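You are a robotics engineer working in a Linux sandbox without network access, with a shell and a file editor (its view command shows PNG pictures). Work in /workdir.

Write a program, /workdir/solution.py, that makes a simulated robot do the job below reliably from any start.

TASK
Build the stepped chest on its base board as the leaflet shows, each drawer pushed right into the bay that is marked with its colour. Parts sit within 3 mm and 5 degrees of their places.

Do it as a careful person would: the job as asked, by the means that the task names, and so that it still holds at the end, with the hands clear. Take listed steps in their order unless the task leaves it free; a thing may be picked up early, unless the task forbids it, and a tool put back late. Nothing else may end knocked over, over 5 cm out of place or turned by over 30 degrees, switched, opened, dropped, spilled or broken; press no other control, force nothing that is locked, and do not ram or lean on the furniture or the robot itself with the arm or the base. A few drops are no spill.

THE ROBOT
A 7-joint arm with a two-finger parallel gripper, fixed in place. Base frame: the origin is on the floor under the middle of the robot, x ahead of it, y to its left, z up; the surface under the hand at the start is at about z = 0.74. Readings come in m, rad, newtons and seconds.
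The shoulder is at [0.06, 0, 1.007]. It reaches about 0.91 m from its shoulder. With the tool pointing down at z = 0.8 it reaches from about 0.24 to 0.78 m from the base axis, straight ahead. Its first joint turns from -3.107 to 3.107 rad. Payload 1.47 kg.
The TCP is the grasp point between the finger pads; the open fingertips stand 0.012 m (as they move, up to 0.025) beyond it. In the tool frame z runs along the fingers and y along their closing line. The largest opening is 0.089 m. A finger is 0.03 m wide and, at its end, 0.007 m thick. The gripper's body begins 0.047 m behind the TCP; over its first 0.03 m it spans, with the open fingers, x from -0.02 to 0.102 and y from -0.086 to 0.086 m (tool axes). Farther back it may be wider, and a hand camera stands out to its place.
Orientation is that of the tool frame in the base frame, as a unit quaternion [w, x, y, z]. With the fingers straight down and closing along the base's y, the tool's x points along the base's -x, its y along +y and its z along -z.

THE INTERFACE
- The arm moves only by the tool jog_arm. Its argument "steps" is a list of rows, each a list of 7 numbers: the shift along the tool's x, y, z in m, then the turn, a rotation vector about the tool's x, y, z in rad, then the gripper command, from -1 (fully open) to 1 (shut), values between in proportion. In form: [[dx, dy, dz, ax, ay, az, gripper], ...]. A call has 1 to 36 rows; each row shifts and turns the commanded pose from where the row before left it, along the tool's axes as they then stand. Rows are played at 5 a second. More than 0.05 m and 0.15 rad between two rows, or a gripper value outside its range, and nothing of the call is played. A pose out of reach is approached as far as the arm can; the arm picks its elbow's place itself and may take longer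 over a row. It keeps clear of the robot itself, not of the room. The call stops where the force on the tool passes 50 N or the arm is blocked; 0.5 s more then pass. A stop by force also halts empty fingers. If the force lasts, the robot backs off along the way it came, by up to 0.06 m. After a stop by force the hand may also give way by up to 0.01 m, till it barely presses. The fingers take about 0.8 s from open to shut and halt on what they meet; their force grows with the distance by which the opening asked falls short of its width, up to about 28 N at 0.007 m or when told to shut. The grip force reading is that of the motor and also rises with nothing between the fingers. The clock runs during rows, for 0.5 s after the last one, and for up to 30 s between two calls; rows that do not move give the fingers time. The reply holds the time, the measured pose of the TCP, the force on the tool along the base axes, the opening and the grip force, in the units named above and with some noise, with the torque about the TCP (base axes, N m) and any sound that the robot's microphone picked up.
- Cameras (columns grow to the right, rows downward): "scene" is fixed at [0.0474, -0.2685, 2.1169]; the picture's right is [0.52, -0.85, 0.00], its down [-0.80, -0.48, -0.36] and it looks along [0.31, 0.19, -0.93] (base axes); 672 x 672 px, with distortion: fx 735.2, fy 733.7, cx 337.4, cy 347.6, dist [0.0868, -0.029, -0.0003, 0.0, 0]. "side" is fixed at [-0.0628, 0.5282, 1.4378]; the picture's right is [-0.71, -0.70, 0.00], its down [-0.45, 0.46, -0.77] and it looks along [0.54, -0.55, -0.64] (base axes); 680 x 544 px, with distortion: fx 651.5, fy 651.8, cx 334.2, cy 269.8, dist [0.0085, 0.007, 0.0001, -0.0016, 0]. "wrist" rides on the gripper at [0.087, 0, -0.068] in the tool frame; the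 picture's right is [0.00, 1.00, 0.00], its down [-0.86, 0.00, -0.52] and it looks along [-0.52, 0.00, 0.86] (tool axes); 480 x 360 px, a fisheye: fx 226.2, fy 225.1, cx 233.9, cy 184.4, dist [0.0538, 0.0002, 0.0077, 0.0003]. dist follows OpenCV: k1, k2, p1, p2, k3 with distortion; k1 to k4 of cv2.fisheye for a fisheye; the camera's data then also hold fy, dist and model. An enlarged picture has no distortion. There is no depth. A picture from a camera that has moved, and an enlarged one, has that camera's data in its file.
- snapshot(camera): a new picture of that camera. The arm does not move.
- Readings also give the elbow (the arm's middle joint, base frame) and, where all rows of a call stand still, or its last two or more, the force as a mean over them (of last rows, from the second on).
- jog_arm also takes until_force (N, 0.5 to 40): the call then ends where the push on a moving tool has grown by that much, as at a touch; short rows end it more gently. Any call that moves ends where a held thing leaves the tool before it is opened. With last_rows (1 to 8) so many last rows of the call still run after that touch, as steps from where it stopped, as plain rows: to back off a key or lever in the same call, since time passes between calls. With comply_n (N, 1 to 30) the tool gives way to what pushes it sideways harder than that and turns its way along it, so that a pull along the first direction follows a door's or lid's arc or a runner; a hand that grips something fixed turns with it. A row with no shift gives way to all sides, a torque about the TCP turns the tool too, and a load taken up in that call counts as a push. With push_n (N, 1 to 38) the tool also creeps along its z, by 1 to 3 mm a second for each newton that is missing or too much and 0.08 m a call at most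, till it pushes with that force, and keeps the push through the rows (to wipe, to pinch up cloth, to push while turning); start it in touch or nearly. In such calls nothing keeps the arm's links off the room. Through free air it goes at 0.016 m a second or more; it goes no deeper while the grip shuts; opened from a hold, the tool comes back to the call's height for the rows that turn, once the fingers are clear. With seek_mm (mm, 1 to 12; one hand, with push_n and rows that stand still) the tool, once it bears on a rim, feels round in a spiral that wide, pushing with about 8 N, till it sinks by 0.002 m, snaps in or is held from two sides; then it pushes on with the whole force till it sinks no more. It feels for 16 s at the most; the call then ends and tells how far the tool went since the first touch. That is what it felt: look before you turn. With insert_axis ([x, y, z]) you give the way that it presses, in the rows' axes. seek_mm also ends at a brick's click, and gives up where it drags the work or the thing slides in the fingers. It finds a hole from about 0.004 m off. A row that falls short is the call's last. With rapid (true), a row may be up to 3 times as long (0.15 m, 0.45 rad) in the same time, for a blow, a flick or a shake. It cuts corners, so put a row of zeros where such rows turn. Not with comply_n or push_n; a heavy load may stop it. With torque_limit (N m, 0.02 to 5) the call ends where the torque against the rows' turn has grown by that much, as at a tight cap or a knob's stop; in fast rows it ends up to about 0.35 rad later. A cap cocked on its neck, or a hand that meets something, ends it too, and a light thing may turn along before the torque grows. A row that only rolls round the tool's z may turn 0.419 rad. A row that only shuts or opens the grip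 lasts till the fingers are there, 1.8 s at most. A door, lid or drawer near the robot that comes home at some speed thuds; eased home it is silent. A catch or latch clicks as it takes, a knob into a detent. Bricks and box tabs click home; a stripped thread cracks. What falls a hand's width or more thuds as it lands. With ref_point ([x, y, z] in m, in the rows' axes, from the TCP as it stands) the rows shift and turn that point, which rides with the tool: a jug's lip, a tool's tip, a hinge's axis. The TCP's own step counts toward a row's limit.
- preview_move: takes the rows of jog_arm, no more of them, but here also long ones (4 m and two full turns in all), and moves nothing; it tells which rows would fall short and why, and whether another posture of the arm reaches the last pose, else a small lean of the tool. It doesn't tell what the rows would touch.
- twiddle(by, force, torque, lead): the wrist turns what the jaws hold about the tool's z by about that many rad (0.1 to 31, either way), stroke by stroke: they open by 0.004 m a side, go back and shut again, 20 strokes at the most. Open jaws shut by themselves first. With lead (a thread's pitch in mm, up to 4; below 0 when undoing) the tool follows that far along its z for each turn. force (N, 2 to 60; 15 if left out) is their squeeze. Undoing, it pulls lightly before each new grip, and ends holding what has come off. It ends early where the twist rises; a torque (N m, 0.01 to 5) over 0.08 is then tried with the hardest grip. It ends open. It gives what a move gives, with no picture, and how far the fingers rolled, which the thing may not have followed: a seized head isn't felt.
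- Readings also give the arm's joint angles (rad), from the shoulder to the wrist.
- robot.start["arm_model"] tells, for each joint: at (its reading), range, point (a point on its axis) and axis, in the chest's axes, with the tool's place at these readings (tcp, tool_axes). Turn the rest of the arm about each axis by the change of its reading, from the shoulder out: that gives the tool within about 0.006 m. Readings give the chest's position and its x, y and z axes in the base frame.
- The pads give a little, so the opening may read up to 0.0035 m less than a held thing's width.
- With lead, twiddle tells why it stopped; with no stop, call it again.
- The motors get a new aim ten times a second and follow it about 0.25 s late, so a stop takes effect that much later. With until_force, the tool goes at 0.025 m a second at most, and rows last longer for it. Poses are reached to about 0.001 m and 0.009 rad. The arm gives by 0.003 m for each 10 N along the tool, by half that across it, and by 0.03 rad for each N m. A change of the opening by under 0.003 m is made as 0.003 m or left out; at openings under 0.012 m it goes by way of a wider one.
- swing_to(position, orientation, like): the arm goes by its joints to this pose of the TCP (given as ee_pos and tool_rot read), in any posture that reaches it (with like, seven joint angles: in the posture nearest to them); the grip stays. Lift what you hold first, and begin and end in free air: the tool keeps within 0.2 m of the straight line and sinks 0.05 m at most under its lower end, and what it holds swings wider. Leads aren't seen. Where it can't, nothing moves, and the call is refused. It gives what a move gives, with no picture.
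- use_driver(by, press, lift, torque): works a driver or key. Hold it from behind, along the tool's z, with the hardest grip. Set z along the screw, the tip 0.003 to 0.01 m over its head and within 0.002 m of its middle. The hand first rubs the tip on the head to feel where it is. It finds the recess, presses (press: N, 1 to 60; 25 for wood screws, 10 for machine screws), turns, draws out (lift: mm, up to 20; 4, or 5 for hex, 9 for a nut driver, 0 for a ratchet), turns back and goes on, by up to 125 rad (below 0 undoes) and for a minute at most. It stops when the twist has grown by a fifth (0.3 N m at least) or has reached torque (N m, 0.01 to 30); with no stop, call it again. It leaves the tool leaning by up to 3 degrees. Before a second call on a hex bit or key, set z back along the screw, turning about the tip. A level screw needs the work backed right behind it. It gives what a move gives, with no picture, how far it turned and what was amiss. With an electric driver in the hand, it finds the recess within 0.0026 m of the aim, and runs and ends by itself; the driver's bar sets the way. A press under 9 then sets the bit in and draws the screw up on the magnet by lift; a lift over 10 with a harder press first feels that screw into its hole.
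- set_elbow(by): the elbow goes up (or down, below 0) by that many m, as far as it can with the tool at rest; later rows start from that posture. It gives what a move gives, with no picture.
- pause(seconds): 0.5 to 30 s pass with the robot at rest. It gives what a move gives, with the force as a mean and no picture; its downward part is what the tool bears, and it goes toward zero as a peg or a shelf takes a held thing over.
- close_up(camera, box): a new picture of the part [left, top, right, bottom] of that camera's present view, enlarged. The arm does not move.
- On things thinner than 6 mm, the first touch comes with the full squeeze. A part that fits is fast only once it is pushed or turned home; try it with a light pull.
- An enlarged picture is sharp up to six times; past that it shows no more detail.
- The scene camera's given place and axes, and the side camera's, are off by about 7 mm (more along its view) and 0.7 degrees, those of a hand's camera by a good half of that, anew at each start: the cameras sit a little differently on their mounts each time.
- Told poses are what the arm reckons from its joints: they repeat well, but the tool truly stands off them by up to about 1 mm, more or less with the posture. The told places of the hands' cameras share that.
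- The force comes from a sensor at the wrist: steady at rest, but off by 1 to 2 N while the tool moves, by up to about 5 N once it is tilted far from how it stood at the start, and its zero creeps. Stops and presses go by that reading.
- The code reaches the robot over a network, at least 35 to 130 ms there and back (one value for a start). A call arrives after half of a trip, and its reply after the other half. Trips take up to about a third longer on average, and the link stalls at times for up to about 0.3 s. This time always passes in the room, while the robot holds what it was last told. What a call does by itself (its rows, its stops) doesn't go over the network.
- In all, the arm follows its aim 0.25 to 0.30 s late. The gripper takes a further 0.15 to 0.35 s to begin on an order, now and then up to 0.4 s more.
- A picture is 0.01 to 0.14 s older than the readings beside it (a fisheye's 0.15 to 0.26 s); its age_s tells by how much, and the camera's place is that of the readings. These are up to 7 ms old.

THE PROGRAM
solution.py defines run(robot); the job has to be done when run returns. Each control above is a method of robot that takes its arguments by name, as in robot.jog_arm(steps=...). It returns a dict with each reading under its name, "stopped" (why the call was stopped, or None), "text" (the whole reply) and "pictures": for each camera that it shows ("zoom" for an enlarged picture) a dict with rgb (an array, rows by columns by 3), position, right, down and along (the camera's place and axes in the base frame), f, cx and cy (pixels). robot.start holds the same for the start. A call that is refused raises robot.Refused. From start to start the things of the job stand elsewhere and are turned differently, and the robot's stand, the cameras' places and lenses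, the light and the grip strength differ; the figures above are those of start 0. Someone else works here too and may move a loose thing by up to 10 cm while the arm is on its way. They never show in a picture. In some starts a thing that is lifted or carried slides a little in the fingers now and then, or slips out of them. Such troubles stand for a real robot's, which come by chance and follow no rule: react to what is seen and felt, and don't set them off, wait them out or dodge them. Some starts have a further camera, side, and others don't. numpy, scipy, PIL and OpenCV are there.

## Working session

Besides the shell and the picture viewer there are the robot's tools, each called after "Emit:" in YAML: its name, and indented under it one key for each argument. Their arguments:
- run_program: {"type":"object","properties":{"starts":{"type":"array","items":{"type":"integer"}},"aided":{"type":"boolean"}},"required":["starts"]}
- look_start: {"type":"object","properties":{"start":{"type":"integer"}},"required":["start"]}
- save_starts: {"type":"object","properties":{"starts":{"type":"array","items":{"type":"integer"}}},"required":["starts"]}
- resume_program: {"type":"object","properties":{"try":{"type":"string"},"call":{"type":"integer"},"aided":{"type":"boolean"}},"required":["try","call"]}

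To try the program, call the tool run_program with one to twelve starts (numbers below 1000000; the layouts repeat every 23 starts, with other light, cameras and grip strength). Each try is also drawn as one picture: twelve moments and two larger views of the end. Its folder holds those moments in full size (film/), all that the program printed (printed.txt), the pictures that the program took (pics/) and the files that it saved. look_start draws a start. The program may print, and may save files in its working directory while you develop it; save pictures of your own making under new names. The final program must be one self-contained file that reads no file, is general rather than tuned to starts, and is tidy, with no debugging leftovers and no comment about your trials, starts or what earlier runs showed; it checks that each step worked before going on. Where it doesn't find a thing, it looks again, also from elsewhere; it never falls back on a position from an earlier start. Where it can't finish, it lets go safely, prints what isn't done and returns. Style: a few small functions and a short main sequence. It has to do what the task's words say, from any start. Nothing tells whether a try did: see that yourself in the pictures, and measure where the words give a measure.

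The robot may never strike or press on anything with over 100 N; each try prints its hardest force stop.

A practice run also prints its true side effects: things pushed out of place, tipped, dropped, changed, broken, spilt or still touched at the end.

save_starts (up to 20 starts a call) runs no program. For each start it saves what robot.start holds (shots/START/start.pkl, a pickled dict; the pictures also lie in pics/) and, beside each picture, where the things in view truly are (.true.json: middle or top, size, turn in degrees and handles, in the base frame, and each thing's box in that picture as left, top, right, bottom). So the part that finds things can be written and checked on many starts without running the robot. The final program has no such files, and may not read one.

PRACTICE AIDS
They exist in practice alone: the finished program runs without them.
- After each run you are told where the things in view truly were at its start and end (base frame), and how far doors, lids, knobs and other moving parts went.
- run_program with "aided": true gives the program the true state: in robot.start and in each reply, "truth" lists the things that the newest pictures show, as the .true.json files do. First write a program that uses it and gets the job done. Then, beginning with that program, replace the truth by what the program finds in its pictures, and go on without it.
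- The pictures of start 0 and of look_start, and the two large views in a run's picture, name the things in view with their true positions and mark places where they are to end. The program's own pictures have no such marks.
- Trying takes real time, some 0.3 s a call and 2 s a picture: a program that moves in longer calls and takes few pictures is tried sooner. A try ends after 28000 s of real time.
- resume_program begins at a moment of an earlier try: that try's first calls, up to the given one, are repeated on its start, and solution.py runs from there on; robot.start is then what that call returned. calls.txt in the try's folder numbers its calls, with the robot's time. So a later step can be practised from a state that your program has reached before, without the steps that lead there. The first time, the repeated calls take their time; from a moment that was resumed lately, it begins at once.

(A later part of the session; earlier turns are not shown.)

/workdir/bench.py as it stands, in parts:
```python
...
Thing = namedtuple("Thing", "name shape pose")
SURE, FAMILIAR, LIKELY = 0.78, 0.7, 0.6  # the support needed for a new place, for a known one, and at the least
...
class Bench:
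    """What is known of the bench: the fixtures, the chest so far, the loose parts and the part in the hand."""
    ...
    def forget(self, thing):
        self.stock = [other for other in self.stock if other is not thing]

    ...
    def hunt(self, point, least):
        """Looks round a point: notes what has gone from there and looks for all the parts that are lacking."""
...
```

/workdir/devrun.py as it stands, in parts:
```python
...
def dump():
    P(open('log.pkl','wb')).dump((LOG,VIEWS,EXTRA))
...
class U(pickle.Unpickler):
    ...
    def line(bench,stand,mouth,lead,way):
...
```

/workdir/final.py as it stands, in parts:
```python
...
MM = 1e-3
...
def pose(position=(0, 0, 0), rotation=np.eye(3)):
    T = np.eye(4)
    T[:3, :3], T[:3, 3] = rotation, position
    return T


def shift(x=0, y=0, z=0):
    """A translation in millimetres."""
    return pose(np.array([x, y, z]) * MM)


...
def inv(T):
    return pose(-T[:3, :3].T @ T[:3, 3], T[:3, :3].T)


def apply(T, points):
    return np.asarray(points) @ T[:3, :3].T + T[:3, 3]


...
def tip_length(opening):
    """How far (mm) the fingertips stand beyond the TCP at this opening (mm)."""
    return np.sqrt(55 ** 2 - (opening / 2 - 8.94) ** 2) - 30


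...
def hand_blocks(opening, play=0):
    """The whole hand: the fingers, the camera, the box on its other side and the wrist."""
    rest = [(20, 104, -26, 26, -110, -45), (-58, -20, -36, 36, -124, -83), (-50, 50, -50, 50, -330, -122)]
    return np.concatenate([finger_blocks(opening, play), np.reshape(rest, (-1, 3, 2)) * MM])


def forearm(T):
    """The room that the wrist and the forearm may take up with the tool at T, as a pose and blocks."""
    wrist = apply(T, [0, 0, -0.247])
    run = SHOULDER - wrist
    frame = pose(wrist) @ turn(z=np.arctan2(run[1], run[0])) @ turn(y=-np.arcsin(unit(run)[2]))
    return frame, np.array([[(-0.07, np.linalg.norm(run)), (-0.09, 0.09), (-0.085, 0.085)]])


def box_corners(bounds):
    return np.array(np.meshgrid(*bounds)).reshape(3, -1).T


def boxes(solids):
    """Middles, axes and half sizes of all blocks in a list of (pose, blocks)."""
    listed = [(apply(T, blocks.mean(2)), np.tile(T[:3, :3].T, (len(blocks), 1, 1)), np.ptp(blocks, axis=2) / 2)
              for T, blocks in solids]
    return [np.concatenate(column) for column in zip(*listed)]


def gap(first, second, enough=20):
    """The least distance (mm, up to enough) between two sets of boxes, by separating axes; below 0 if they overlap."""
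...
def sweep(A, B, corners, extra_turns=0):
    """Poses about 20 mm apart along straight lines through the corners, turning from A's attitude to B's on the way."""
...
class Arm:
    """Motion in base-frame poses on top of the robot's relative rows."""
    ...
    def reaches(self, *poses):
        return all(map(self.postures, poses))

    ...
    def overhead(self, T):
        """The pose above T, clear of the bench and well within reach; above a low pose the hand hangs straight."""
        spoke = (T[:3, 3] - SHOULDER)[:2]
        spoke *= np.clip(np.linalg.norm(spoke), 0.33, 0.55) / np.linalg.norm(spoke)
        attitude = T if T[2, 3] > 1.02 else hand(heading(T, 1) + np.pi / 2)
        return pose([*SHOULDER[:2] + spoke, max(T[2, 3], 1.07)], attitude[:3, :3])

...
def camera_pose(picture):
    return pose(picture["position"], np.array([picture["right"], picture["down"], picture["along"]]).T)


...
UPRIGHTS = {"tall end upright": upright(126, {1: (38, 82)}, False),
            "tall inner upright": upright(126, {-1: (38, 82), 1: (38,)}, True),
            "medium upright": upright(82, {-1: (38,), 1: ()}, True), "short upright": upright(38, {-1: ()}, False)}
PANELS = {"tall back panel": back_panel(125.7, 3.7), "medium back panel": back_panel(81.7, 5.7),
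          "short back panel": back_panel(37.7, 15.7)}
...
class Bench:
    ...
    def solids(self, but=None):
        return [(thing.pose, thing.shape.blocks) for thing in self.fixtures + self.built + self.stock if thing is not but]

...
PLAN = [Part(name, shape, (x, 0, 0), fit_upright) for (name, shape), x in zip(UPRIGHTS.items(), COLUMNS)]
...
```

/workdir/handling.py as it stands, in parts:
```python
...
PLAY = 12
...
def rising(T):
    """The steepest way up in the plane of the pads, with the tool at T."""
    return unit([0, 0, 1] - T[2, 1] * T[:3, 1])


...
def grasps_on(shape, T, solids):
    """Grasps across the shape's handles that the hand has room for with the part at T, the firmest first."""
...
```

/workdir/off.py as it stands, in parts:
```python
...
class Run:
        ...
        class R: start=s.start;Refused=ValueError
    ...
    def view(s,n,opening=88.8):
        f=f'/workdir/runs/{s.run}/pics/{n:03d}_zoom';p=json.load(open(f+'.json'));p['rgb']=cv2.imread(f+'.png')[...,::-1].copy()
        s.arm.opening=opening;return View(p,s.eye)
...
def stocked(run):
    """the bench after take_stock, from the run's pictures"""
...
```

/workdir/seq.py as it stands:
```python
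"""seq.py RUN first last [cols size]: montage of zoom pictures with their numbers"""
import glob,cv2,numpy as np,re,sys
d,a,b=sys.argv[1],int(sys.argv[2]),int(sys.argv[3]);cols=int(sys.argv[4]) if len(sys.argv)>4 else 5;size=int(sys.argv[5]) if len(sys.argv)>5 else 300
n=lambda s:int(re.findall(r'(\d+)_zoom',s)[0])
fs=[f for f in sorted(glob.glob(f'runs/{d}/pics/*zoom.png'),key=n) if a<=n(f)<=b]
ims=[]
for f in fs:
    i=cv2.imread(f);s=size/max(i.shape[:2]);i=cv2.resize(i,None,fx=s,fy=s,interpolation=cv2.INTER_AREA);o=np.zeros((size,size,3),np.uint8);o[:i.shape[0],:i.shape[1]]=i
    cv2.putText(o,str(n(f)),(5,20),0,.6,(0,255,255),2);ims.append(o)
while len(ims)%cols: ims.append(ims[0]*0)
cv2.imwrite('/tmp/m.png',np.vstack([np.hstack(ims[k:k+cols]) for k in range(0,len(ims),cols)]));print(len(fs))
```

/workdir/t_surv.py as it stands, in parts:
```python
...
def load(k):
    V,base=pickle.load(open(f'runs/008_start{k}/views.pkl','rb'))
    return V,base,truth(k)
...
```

View /tmp/m.png

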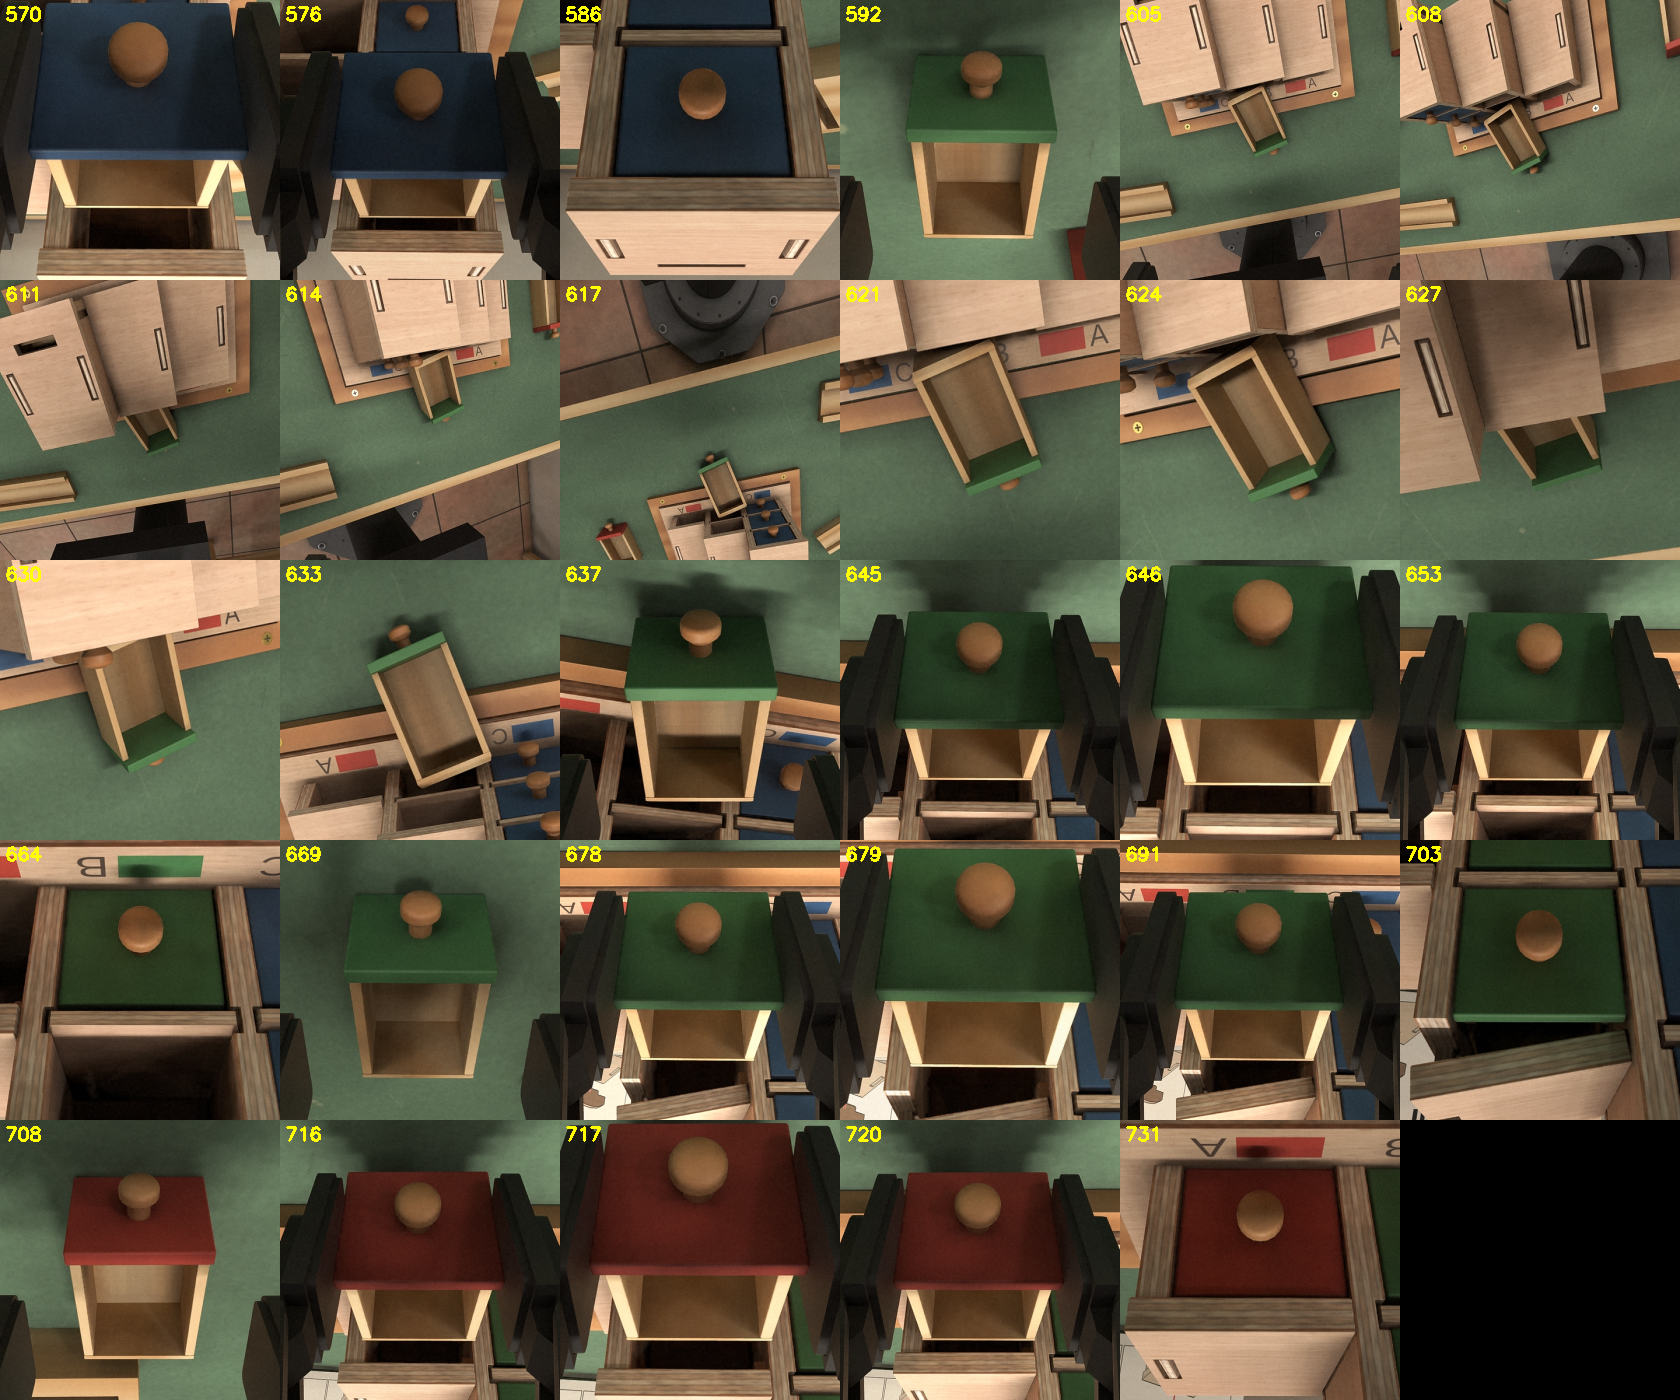

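Emit:
save_starts:
  starts: [78,79]

```text
shots/78: start.pkl, pics/000_scene.true.json, pics/000_wrist.true.json, pics/000_side.true.json
shots/79: start.pkl, pics/000_scene.true.json, pics/000_wrist.true.json, pics/000_side.true.json
```

```bash
cd /workdir; ls runs/086_start79/pics | grep zoom.png | sed 's/_zoom.png//' | sort -n | tr '\n' ' '; python3 seq.py 086_start79 150 260 6 280
```

```text
003 006 008 011 013 016 018 021 026 028 031 032 036 037 041 042 043 044 045 050 051 052 053 054 059 060 061 062 063 068 069 070 072 073 078 088 089 094 100 105 115 116 128 134 140 150 151 155 162 168 177 178 182 188 192 206 209 212 215 218 222 225 228 231 234 246 249 252 255 258 262 265 268 271 274 285 289 292 295 298 301 305 308 311 314 317 320 324 327 330 333 336 339 343 346 349 352 355 358 362 365 368 371 374 377 381 384 387 390 393 396 399 403 406 409 412 415 418 421 425 428 431 434 437 440 444 447 450 453 456 459 462 465 468 472 475 478 481 484 487 490 493 497 500 503 506 509 512 515 518 521 524 528 531 534 537 540 543 546 549 553 556 559 562 565 568 571 574 577 580 584 587 590 593 596 599 602 605 608 611 614 618 621 624 627 630 633 636 639 642 645 649 652 655 658 661 664 667 670 673 676 679 682 686 689 692 695 698 701 704 707 710 713 716 720 723 726 729 732 735 738 741 744 747 750 25
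```

View /tmp/m.png

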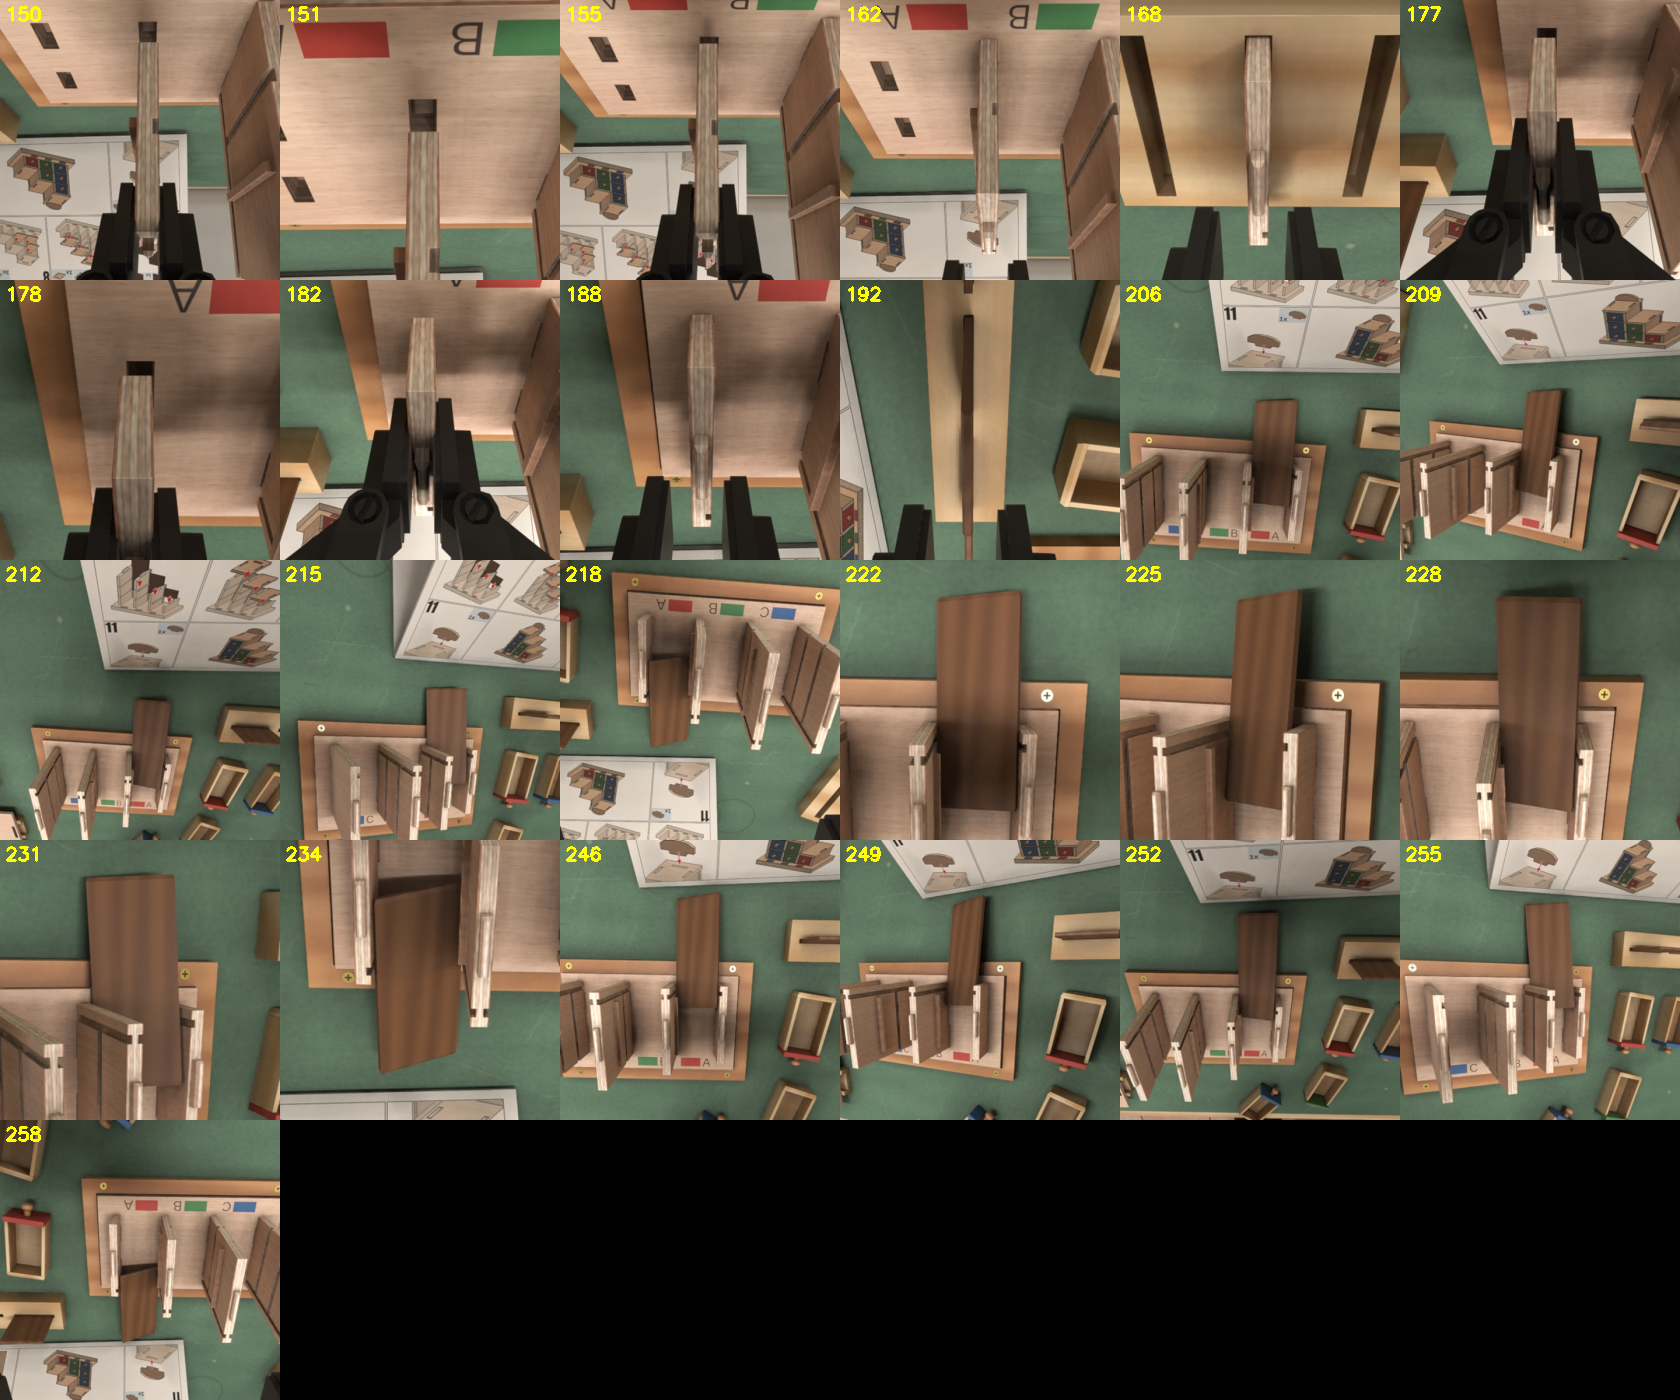

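```bash
cd /workdir; cat hunt.py
```

```text
from itertools import product
from scipy.ndimage import distance_transform_edt
from vision import *


# ---------------------------------------------------------------- finding a part that lies anyhow

def direction_map(view, segments, thickness):
    """A picture that holds each segment's direction along it."""
    directions = np.zeros(view.rgb.shape[:2] + (2,), np.float32)
    for a, b in np.clip(segments, -3000, 3000):
        cv2.line(directions, np.int32(a * 16), np.int32(b * 16), unit(b - a).tolist(), thickness, shift=4)
    return directions


def share_along(view, directions, segments):
    """How much of each segment runs along those of the map."""
    spots = np.rint(np.linspace(segments[:, 0], segments[:, 1], 7, axis=1)[:, 1:-1]).astype(int)
    shown = view.inside(spots)
    along = directions[spots[..., 1] * shown, spots[..., 0] * shown] * unit(segments[:, 1:] - segments[:, :1])
    return (abs(along.sum(-1)) > 0.995).mean(1)


def straight_edges(view, expected):
    """Base-frame rays through the ends of the picture's straight edges, other than the expected ones; a map of all."""
    detector = cv2.createLineSegmentDetector(quant=1.2)
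    found = [detector.detect(np.uint8(view.smooth[..., channel] * 16))[0] for channel in (0, 1)]
    ends = np.concatenate([np.zeros((0, 1, 4))] + [lines for lines in found if lines is not None]).reshape(-1, 2, 2)
    ends = ends[np.linalg.norm(ends[:, 0] - ends[:, 1], axis=1) > 10]
    new = ends[share_along(view, direction_map(view, view.pixels(expected), 3), ends) < 0.7]
    rays = np.dstack([(new - view.centre) / view.f, np.ones(new.shape[:2])]) @ view.camera[:3, :3].T
    return rays, direction_map(view, ends, 2)


def depth_in(points, solids):
    """How deep (mm) each point lies in the solids; below 0 outside them."""
    middles, axes, halves = boxes(solids)
    local = np.einsum("bij,...bj->...bi", axes, points[..., None, :] - middles)
    return (halves - abs(local)).min(-1).max(-1) / MM


def lines_in_space(views, floor, known, expected):
    """Straight edges that the pictures agree on and that do not lie on the known solids, the longest first."""
    edges, found = [(view, *straight_edges(view, expected)) for view in views], []
    for view, own, _ in edges:
        others = [entry for entry in edges if entry[0] is not view]
        normals = [unit(np.cross(rays[:, 0], rays[:, 1])) for _, rays, _ in others]
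        offsets = [normal @ (other.camera - view.camera)[:3, 3] for normal, (other, _, _) in zip(normals, others)]
        depths = (np.concatenate(offsets) / (own @ np.concatenate(normals).T + 1e-12)).swapaxes(1, 2)
        heights = view.camera[2, 3] + own[:, None, :, 2] * depths - floor
        segment, partner = np.nonzero(((heights > -4 * MM) & (heights < 200 * MM)).all(-1))
        lines = view.camera[:3, 3] + own[segment] * depths[segment, partner, :, None]
        scores = sum(share_along(other, directions, other.pixels(lines)) for other, _, directions in others)
        for k in np.unique(segment[scores > 0.6 * len(others)]):
            mine = np.nonzero(segment == k)[0]
            best = mine[scores[mine] > scores[mine].max() - 0.1]
            found.append(lines[best[np.argsort(lines[best, :, 2].sum(1))[len(best) // 2]]])
    lines = np.reshape(sorted(found, key=lambda line: -np.linalg.norm(line[1] - line[0])), (-1, 2, 3))
    inner = np.linspace(lines[:, 0], lines[:, 1], 5, axis=1)[:, 1:-1]
    kept, covered = [], depth_in(inner, known).min(1) > -2
    for k, (a, b) in enumerate(lines):
        if not covered[k]:
            kept.append(k)
            foot = a + np.clip((inner - a) @ (b - a) / ((b - a) @ (b - a)), 0, 1)[..., None] * (b - a)
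            covered |= np.linalg.norm(inner - foot, axis=-1).max(1) < 2.5 * MM
    return lines[kept]


def corners_of(lines):
    """For each two lines that meet at right angles: a frame along them, and how far each runs both ways (m)."""
    way = unit(lines[:, 1] - lines[:, 0])
    i, j = np.nonzero(abs(way @ way.T) < 0.15)
    z = unit(np.cross(way[i], way[j]))
    axes = np.stack([way[i], np.cross(z, way[i]), z], -1)
    first, second = (lines[i] - lines[i, :1]) @ axes, (lines[j] - lines[i, :1]) @ axes
    origin = second.mean(1) * [1, 0, 0.5]
    frames = np.tile(np.eye(4), (len(i), 1, 1))
    frames[:, :3, :3], frames[:, :3, 3] = axes, lines[i, 0] + (axes @ origin[..., None])[..., 0]
    runs = np.c_[first[..., 0] - origin[:, :1], second[..., 1]] * [-1, 1, -1, 1]
    meet = (runs.min(1) > -20 * MM) & (abs(origin[:, 2]) < 2.5 * MM)
    return frames[meet], runs[meet]


def frames_along(lines):
    """For each line a frame at its middle with x along it, and its length."""
    run = lines[:, 1] - lines[:, 0]
    x, y = unit(run), unit(np.cross(run, [0.36, 0.48, 0.8]))
    frames = np.tile(np.eye(4), (len(lines), 1, 1))
    frames[:, :3] = np.stack([x, y, np.cross(x, y), lines.mean(1)], -1)
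    return frames, np.linalg.norm(run, axis=1)


def matching_poses(lines, edges):
    """Poses that lay a corner of the edges on a corner of the lines, or an edge on a line as long as itself."""
    both_ways = np.concatenate([edges, edges[:, ::-1]])
    (seen, seen_runs), (own, runs) = corners_of(lines), corners_of(both_ways)
    i, j = np.nonzero((seen_runs[:, None] < runs + 5 * MM).all(-1))
    poses = [seen[i] @ np.linalg.inv(own[j])]
    (seen, seen_lengths), (own, lengths) = frames_along(lines), frames_along(both_ways)
    i, j = np.nonzero((abs(seen_lengths[:, None] - lengths) < 5 * MM) & (lengths > 25 * MM))
    return np.concatenate(poses + [seen[i] @ turn(roll) @ np.linalg.inv(own[j]) for roll in np.arange(0, 2 * np.pi, 0.2)])


def pose_guesses(lines, shape, count):
    """Distinct poses that lay the shape's edges on much of these lines, each with the length that it explains."""
    edges = shape.edges[np.linalg.norm(shape.edges[:, 1] - shape.edges[:, 0], axis=1) > 6 * MM]
    poses, size, low = matching_poses(lines, edges), np.ptp(shape.corners, axis=0), shape.corners.min(0) - 6 * MM
    free = np.ones(np.int32(size / MM + 13), bool)
    free[tuple(np.int32((np.linspace(edges[:, 0], edges[:, 1], 200) - low) / MM).reshape(-1, 3).T)] = False
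    nearness = np.maximum(0, 1 - distance_transform_edt(free) / 4)
    points, lengths = np.linspace(lines[:, 0], lines[:, 1], 5)[1:-1].reshape(-1, 3), frames_along(lines)[1]
    scores = np.zeros(len(poses) + 1)
    for some in np.array_split(np.arange(len(poses)), len(poses) // 1000 + 1):
        local = (points - poses[some, None, :3, 3]) @ poses[some, :3, :3]
        cells = np.clip(np.int32((local - low) / MM), 0, np.array(free.shape) - 1)
        scores[some] = lengths @ nearness[tuple(cells.T)].reshape(3, len(lines), len(some)).min(0)
    axes, guesses = poses[:, :3, :3], []
    outlines = np.c_[poses[:, :3] @ [*shape.middle, 1], (axes * size @ axes.swapaxes(1, 2)).reshape(-1, 9) / 2]
    while len(guesses) < count and scores.max() > 0:
        k = scores.argmax()
        guesses.append((scores[k], poses[k]))
        scores[:-1][abs(outlines - outlines[k]).max(1) < 6 * MM] = 0
    return guesses


def odd_patches(views, point, floor, known):
    """Where something unknown covers the mat near the point: frames with x along each patch, and its length (mm)."""
    steps = np.arange(-150, 151, 2) * MM
    grid = np.dstack(np.broadcast_arrays(point[0] + steps, point[1] + steps[:, None], floor + 3 * MM))
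    shares = colours(views, grid)
    for share, view in zip(shares, views):
        share[hidden(grid.reshape(-1, 3), view.camera[:3, 3], known).reshape(grid.shape[:2])] = np.nan
    odd = ~is_bare(shares) & (np.isfinite(shares[..., 0]).sum(0) > 1)
    odd = cv2.morphologyEx(odd.astype(np.uint8), cv2.MORPH_OPEN, np.ones((2, 2), np.uint8))
    outlines = cv2.findContours(odd, cv2.RETR_EXTERNAL, cv2.CHAIN_APPROX_SIMPLE)[0]
    for outline in sorted(outlines, key=cv2.contourArea, reverse=True)[:3]:
        middle, size, angle = cv2.minAreaRect(outline)
        frame = pose([*grid[0, 0, :2] + (np.array(middle) - 0.5) * 2 * MM, floor])
        yield frame @ turn(z=np.radians(angle + 90 * (size[1] > size[0]))), 2 * max(size)


def resting(shape, side):
    """The shape with that side (0 to 5) down, its middle over the origin and its longer way along x."""
    R = pose(rotation=Rotation.align_vectors([0, 0, -1], SIDES[side])[0].as_matrix())
    R = turn(z=np.pi / 2 * np.ptp(apply(R, shape.corners), axis=0)[:2].argmax()) @ R
    return pose(-np.r_[apply(R, shape.middle)[:2], apply(R, shape.corners)[:, 2].min()]) @ R


def resting_guesses(patches, shape):
    """Poses that rest the shape on one of its sides on a patch of about its length."""
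    for (frame, length), side, yaw in product(patches, range(6), (0, np.pi)):
        if abs(np.ptp(apply(resting(shape, side), shape.corners)[:, 0]) / MM - length) < 30:
            yield 0.5, frame @ turn(z=yaw) @ resting(shape, side)


def best_fit(views, shape, guesses, known, reaches):
    """Of the weighted guesses the one that the pictures bear out best, fitted, and its support.
    It counts against a pose that it floats, sinks into something or is mostly hidden."""
    best, obstacles, tenon = (0, None, 0), boxes(known), max(7.5, -shape.corners[:, Z].min() / MM)
    for weight, T in guesses:
        T, support = refine(views, shape, T, (4, 4, 4, 80, 80, 80), reaches, known, shape.middle)
        floating, sunk = gap(boxes([(T, shape.blocks)]), obstacles), -gap(boxes([(T, shape.core)]), obstacles)
        support -= max(0, floating - 3) / 25 + max(0, sunk - 0.5, -floating - tenon - 0.5) / 12
        if weight * support > best[0]:
            shown, whole = (sum(len(edge_points(view, shape, T, solids)[0]) for view in views) for solids in (known, []))
            support -= 1.5 * max(0, 0.35 - shown / max(whole, 1))
        DEBUG.append((weight, support, (floating, sunk), T))  # DEBUG
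        if weight * support > best[0]:
            best = weight * support, T, support
    return best[1:]
DEBUG=[]  # DEBUG


def look_around(arm, eye, point, extent):
    """Pictures of the space within extent (mm) of a point, from above and from four sides."""
    slants = [(turn(aside, ahead) @ hand(0, -0.3), 0.3) for aside, ahead in ((0, 0.1), (0.45, 0.1), (0, 0.5), (-0.45, 0.1))]
    views = []
    for attitude, angle in slants + [(hand(np.pi), 0.5)]:
        T = eye.viewpoint(point, 0.38, turn(z=np.arctan2(point[1], point[0])) @ attitude, angle)
        with suppress(Trouble):
            arm.travel(pose([*arm.overhead(T)[:2, 3], 1.07], T[:3, :3]))
            views.append(eye.look(point + box_corners(np.outer(extent, (-1, 1))) * MM, 0))
    return views
```

```bash
cd /workdir; cat > t99.py <<'E'
from off import *
import handling,time
run='086_start79';R=Run(run);st=stocked(run)
b=Bench(R.arm,PLAN);b.__dict__.update(st);b.eye=R.eye
b.built=[Thing(p.name,p.shape,b.chest@shift(*p.place)) for p in PLAN[:4]];b.wanted=PLAN[4:]
b.stock=[t for t in b.stock if t.name not in UPRIGHTS and t.name!='tall back panel']
print('leaflet',(apply(inv(b.chest),b.fixtures[3].pose[:3,3])*1e3))
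import bench as B
def feed(ns):
    it=iter(ns)
    def la(arm,eye,point,extent):
        return [R.view(next(it)) for _ in range(5)]
    B.look_around=la
def rel(T): 
    P=inv(b.chest)@T;return apply(P,PANELS['tall back panel'].middle)*1e3,P[:3,:3].round(2).tolist()
if __name__=='__main__':
    ns=[n for n in R.ns if n>=206]
    feed(ns);b.last_seen=apply(b.chest,[.05,.08,0]);b.hunt(b.last_seen,SURE);print()
    th=[t for t in b.stock if t.name=='tall back panel'][0];print(rel(th.pose))
    pickle.dump(th.pose,open('/tmp/p79a.pkl','wb'))
    b.forget(th);feed(ns[10:]);b.hunt(b.last_seen,LIKELY);print()
    for th in [t for t in b.stock if t.name=='tall back panel']: print(rel(th.pose));pickle.dump(th.pose,open('/tmp/p79b.pkl','wb'))
E
time python3 t99.py; python3 seq.py 086_start79 260 345 7 240
```

```text
wide t 0.82 1.00 narrow 0.88 0.94 narrow 0.86 1.00 shelf  0.91 1.00 shelf  0.90 0.98 shelf  0.90 1.00   rack 0.95 0.94 0.84 0.93  rack 0.87 0.95 0.45 0.81  lacks [] spots 30
leaflet [198.1 162.  -18. ]
hunt1 0.87 exam 0.82 0.87 0.83 0.87 0.83 0.83 [57. 58. 12.] [0.38, -0.91, -0.17] 
(array([57. , 58.3, 12.5]), [[0.92, 0.39, -0.01], [0.07, -0.16, 0.98], [0.38, -0.91, -0.17]])
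hunt2 0.86 exam 0.83 0.82 0.83 0.82 0.83 0.83 [57. 80.  8.] [0.38, -0.9, -0.22] 
(array([56.8, 80.4,  7.5]), [[0.92, 0.39, -0.0], [0.09, -0.2, 0.98], [0.38, -0.9, -0.22]])
24
real	0m39.924s
user	0m39.562s
sys	0m0.738s
```

View /tmp/m.png

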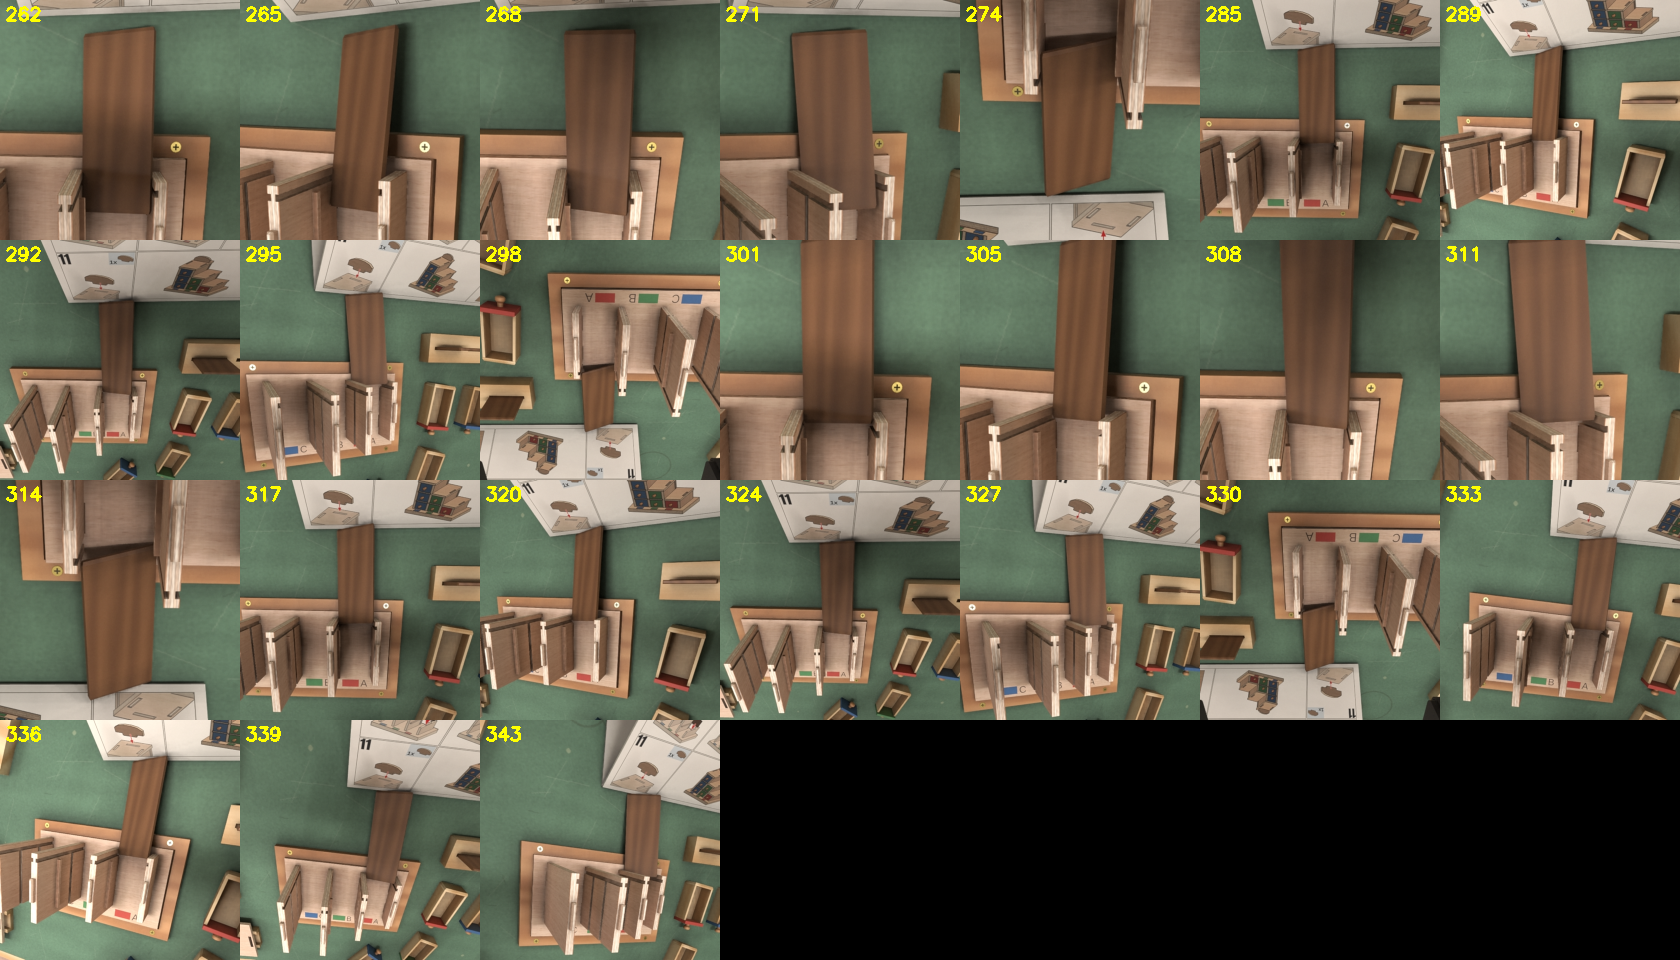

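```bash
cd /workdir; cat > t100.py <<'E'
from t99 import *
name='tall back panel';shape=PANELS[name]
for f in ('a','b'):
    th=Thing(name,shape,pickle.load(open(f'/tmp/p79{f}.pkl','rb')));b.stock=[th]+[t for t in b.stock if t.name!=name]
    t=time.time();H=grasps_on(shape,th.pose,b.solids(th));print(f,len(H),time.time()-t)
    for g in H[:25]:
        P=th.pose@g.pose;C=inv(b.chest)@P;blocks=hand_blocks(g.width,PLAY);obs=boxes(b.solids(th))
        above=shift(*rising(P)*50)@P;high=b.arm.overhead(above);path=[shift(*rising(P)*25)@P,*sweep(above,high,[above[:3,3],high[:3,3]])]
        print(f"w{g.width:.0f}",apply(C,[0,0,tip_length(g.width)*MM])*1e3,'z',C[:3,2].round(2).tolist(),'x',C[:3,0].round(1).tolist(),'hand %.1f fore %.1f path %.1f'%(gap(boxes([(P,blocks)]),obs),gap(boxes([forearm(P)]),obs),gap(boxes([(Q,blocks) for Q in path]),obs)),b.arm.reaches(P),b.arm.reaches(above))
E
time python3 t100.py
```

```text
leaflet [198.1 162.  -18. ]
a 3 0.09377145767211914
w52 [58.2 86.7  3.8] z [0.38, -0.36, -0.85] x [-0.1, -0.9, 0.4] hand 0.4 fore -37.4 path 6.5 True True
w52 [57.5 77.6  7.5] z [0.38, -0.36, -0.85] x [-0.1, -0.9, 0.4] hand 0.5 fore -28.1 path 6.5 True True
w52 [56.6 68.5 11.4] z [0.38, -0.36, -0.85] x [-0.1, -0.9, 0.4] hand 0.5 fore -18.9 path 6.5 True True
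b 3 0.09266829490661621
w52 [57.9 89.2  2.9] z [0.38, -0.36, -0.85] x [-0.1, -0.9, 0.4] hand 0.4 fore -38.7 path 7.3 True True
w52 [57.3 80.   6.5] z [0.38, -0.36, -0.85] x [-0.1, -0.9, 0.4] hand 0.5 fore -29.3 path 7.3 True True
w52 [56.6 70.8 10.2] z [0.38, -0.36, -0.85] x [-0.1, -0.9, 0.4] hand 0.3 fore -20.0 path 7.3 True True
real	0m1.683s
user	0m1.806s
sys	0m0.056s
```

```bash
cd /workdir; grep -l "cpc" *.py; cat $(grep -l "cpc.pkl" t*.py | tail -1); python3 - <<'E'
import pickle,numpy as np
np.set_printoptions(suppress=True,precision=3)
s=pickle.load(open('shots/79/start.pkl','rb'));m=s['arm_model']
for k in range(7): print(np.array(m['point'][k]),np.array(m['axis'][k]),m['at'][k])
print(m['tcp'],s['elbow'],list(s['pictures']))
E
ls runs/086_start79/film shots/79/pics
```

```text
dev_main.py
[0.06 0.   0.  ] [0. 0. 1.] 1.01107
[0.06 0.   0.  ] [-0.847  0.531  0.   ] -0.35221
[ 0.006 -0.086  0.275] [-0.183 -0.292  0.939] 0.00314
[ 0.032 -0.044  0.293] [-0.849  0.528 -0.001] 2.07642
[0.217 0.254 0.317] [ 0.522  0.839 -0.153] 0.00122
[0.217 0.254 0.317] [-0.849  0.528  0.   ] 1.41721
[0.258 0.318 0.22 ] [ 0.  0. -1.] -2.12773
[0.2576, 0.3182, 0.0706] [0.0322, -0.0441, 1.3001] ['scene', 'wrist', 'side']
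runs/086_start79/film:
00_0s.png
01_42s.png
02_88s.png
03_128s.png
04_180s.png
05_255s.png
06_427s.png
07_586s.png
08_763s.png
09_894s.png
10_1046s.png
11_1197s.png

shots/79/pics:
000_scene.json
000_scene.png
000_scene.true.json
000_side.json
000_side.png
000_side.true.json
000_wrist.json
000_wrist.png
000_wrist.true.json
```

```bash
cd /workdir; python3 - <<'E'
from off import *
import json
ims=[]
for k in (79,78):
    s=pickle.load(open(f'shots/{k}/start.pkl','rb'))
    class R_: start=s
    a=Arm(R_);p=s['pictures']['side'];im=p['rgb'][...,::-1].copy();im=cv2.resize(im,None,fx=1.4,fy=1.4)
    C=camera_pose(p)
    def px(P): l=apply(inv(C),P);return ((l[:,:2]/l[:,2:]*p['f']+[p['cx'],p['cy']])*1.4).astype(int)
    for (T,bl),col in (((a.pose,hand_blocks(88)[-1:]),(0,255,255)),(forearm(a.pose),(0,0,255))):
        c=box_corners(bl[0]);q=px(apply(T,c))
        for i in range(8):
            for j in range(i):
                if (abs(c[i]-c[j])>1e-9).sum()==1: cv2.line(im,tuple(map(int,q[i])),tuple(map(int,q[j])),col,1,cv2.LINE_AA)
    ims.append(im)
cv2.imwrite('/tmp/m.png',np.hstack([cv2.resize(i,(850,680)) for i in ims]))
E
```

```text
(no output)
```

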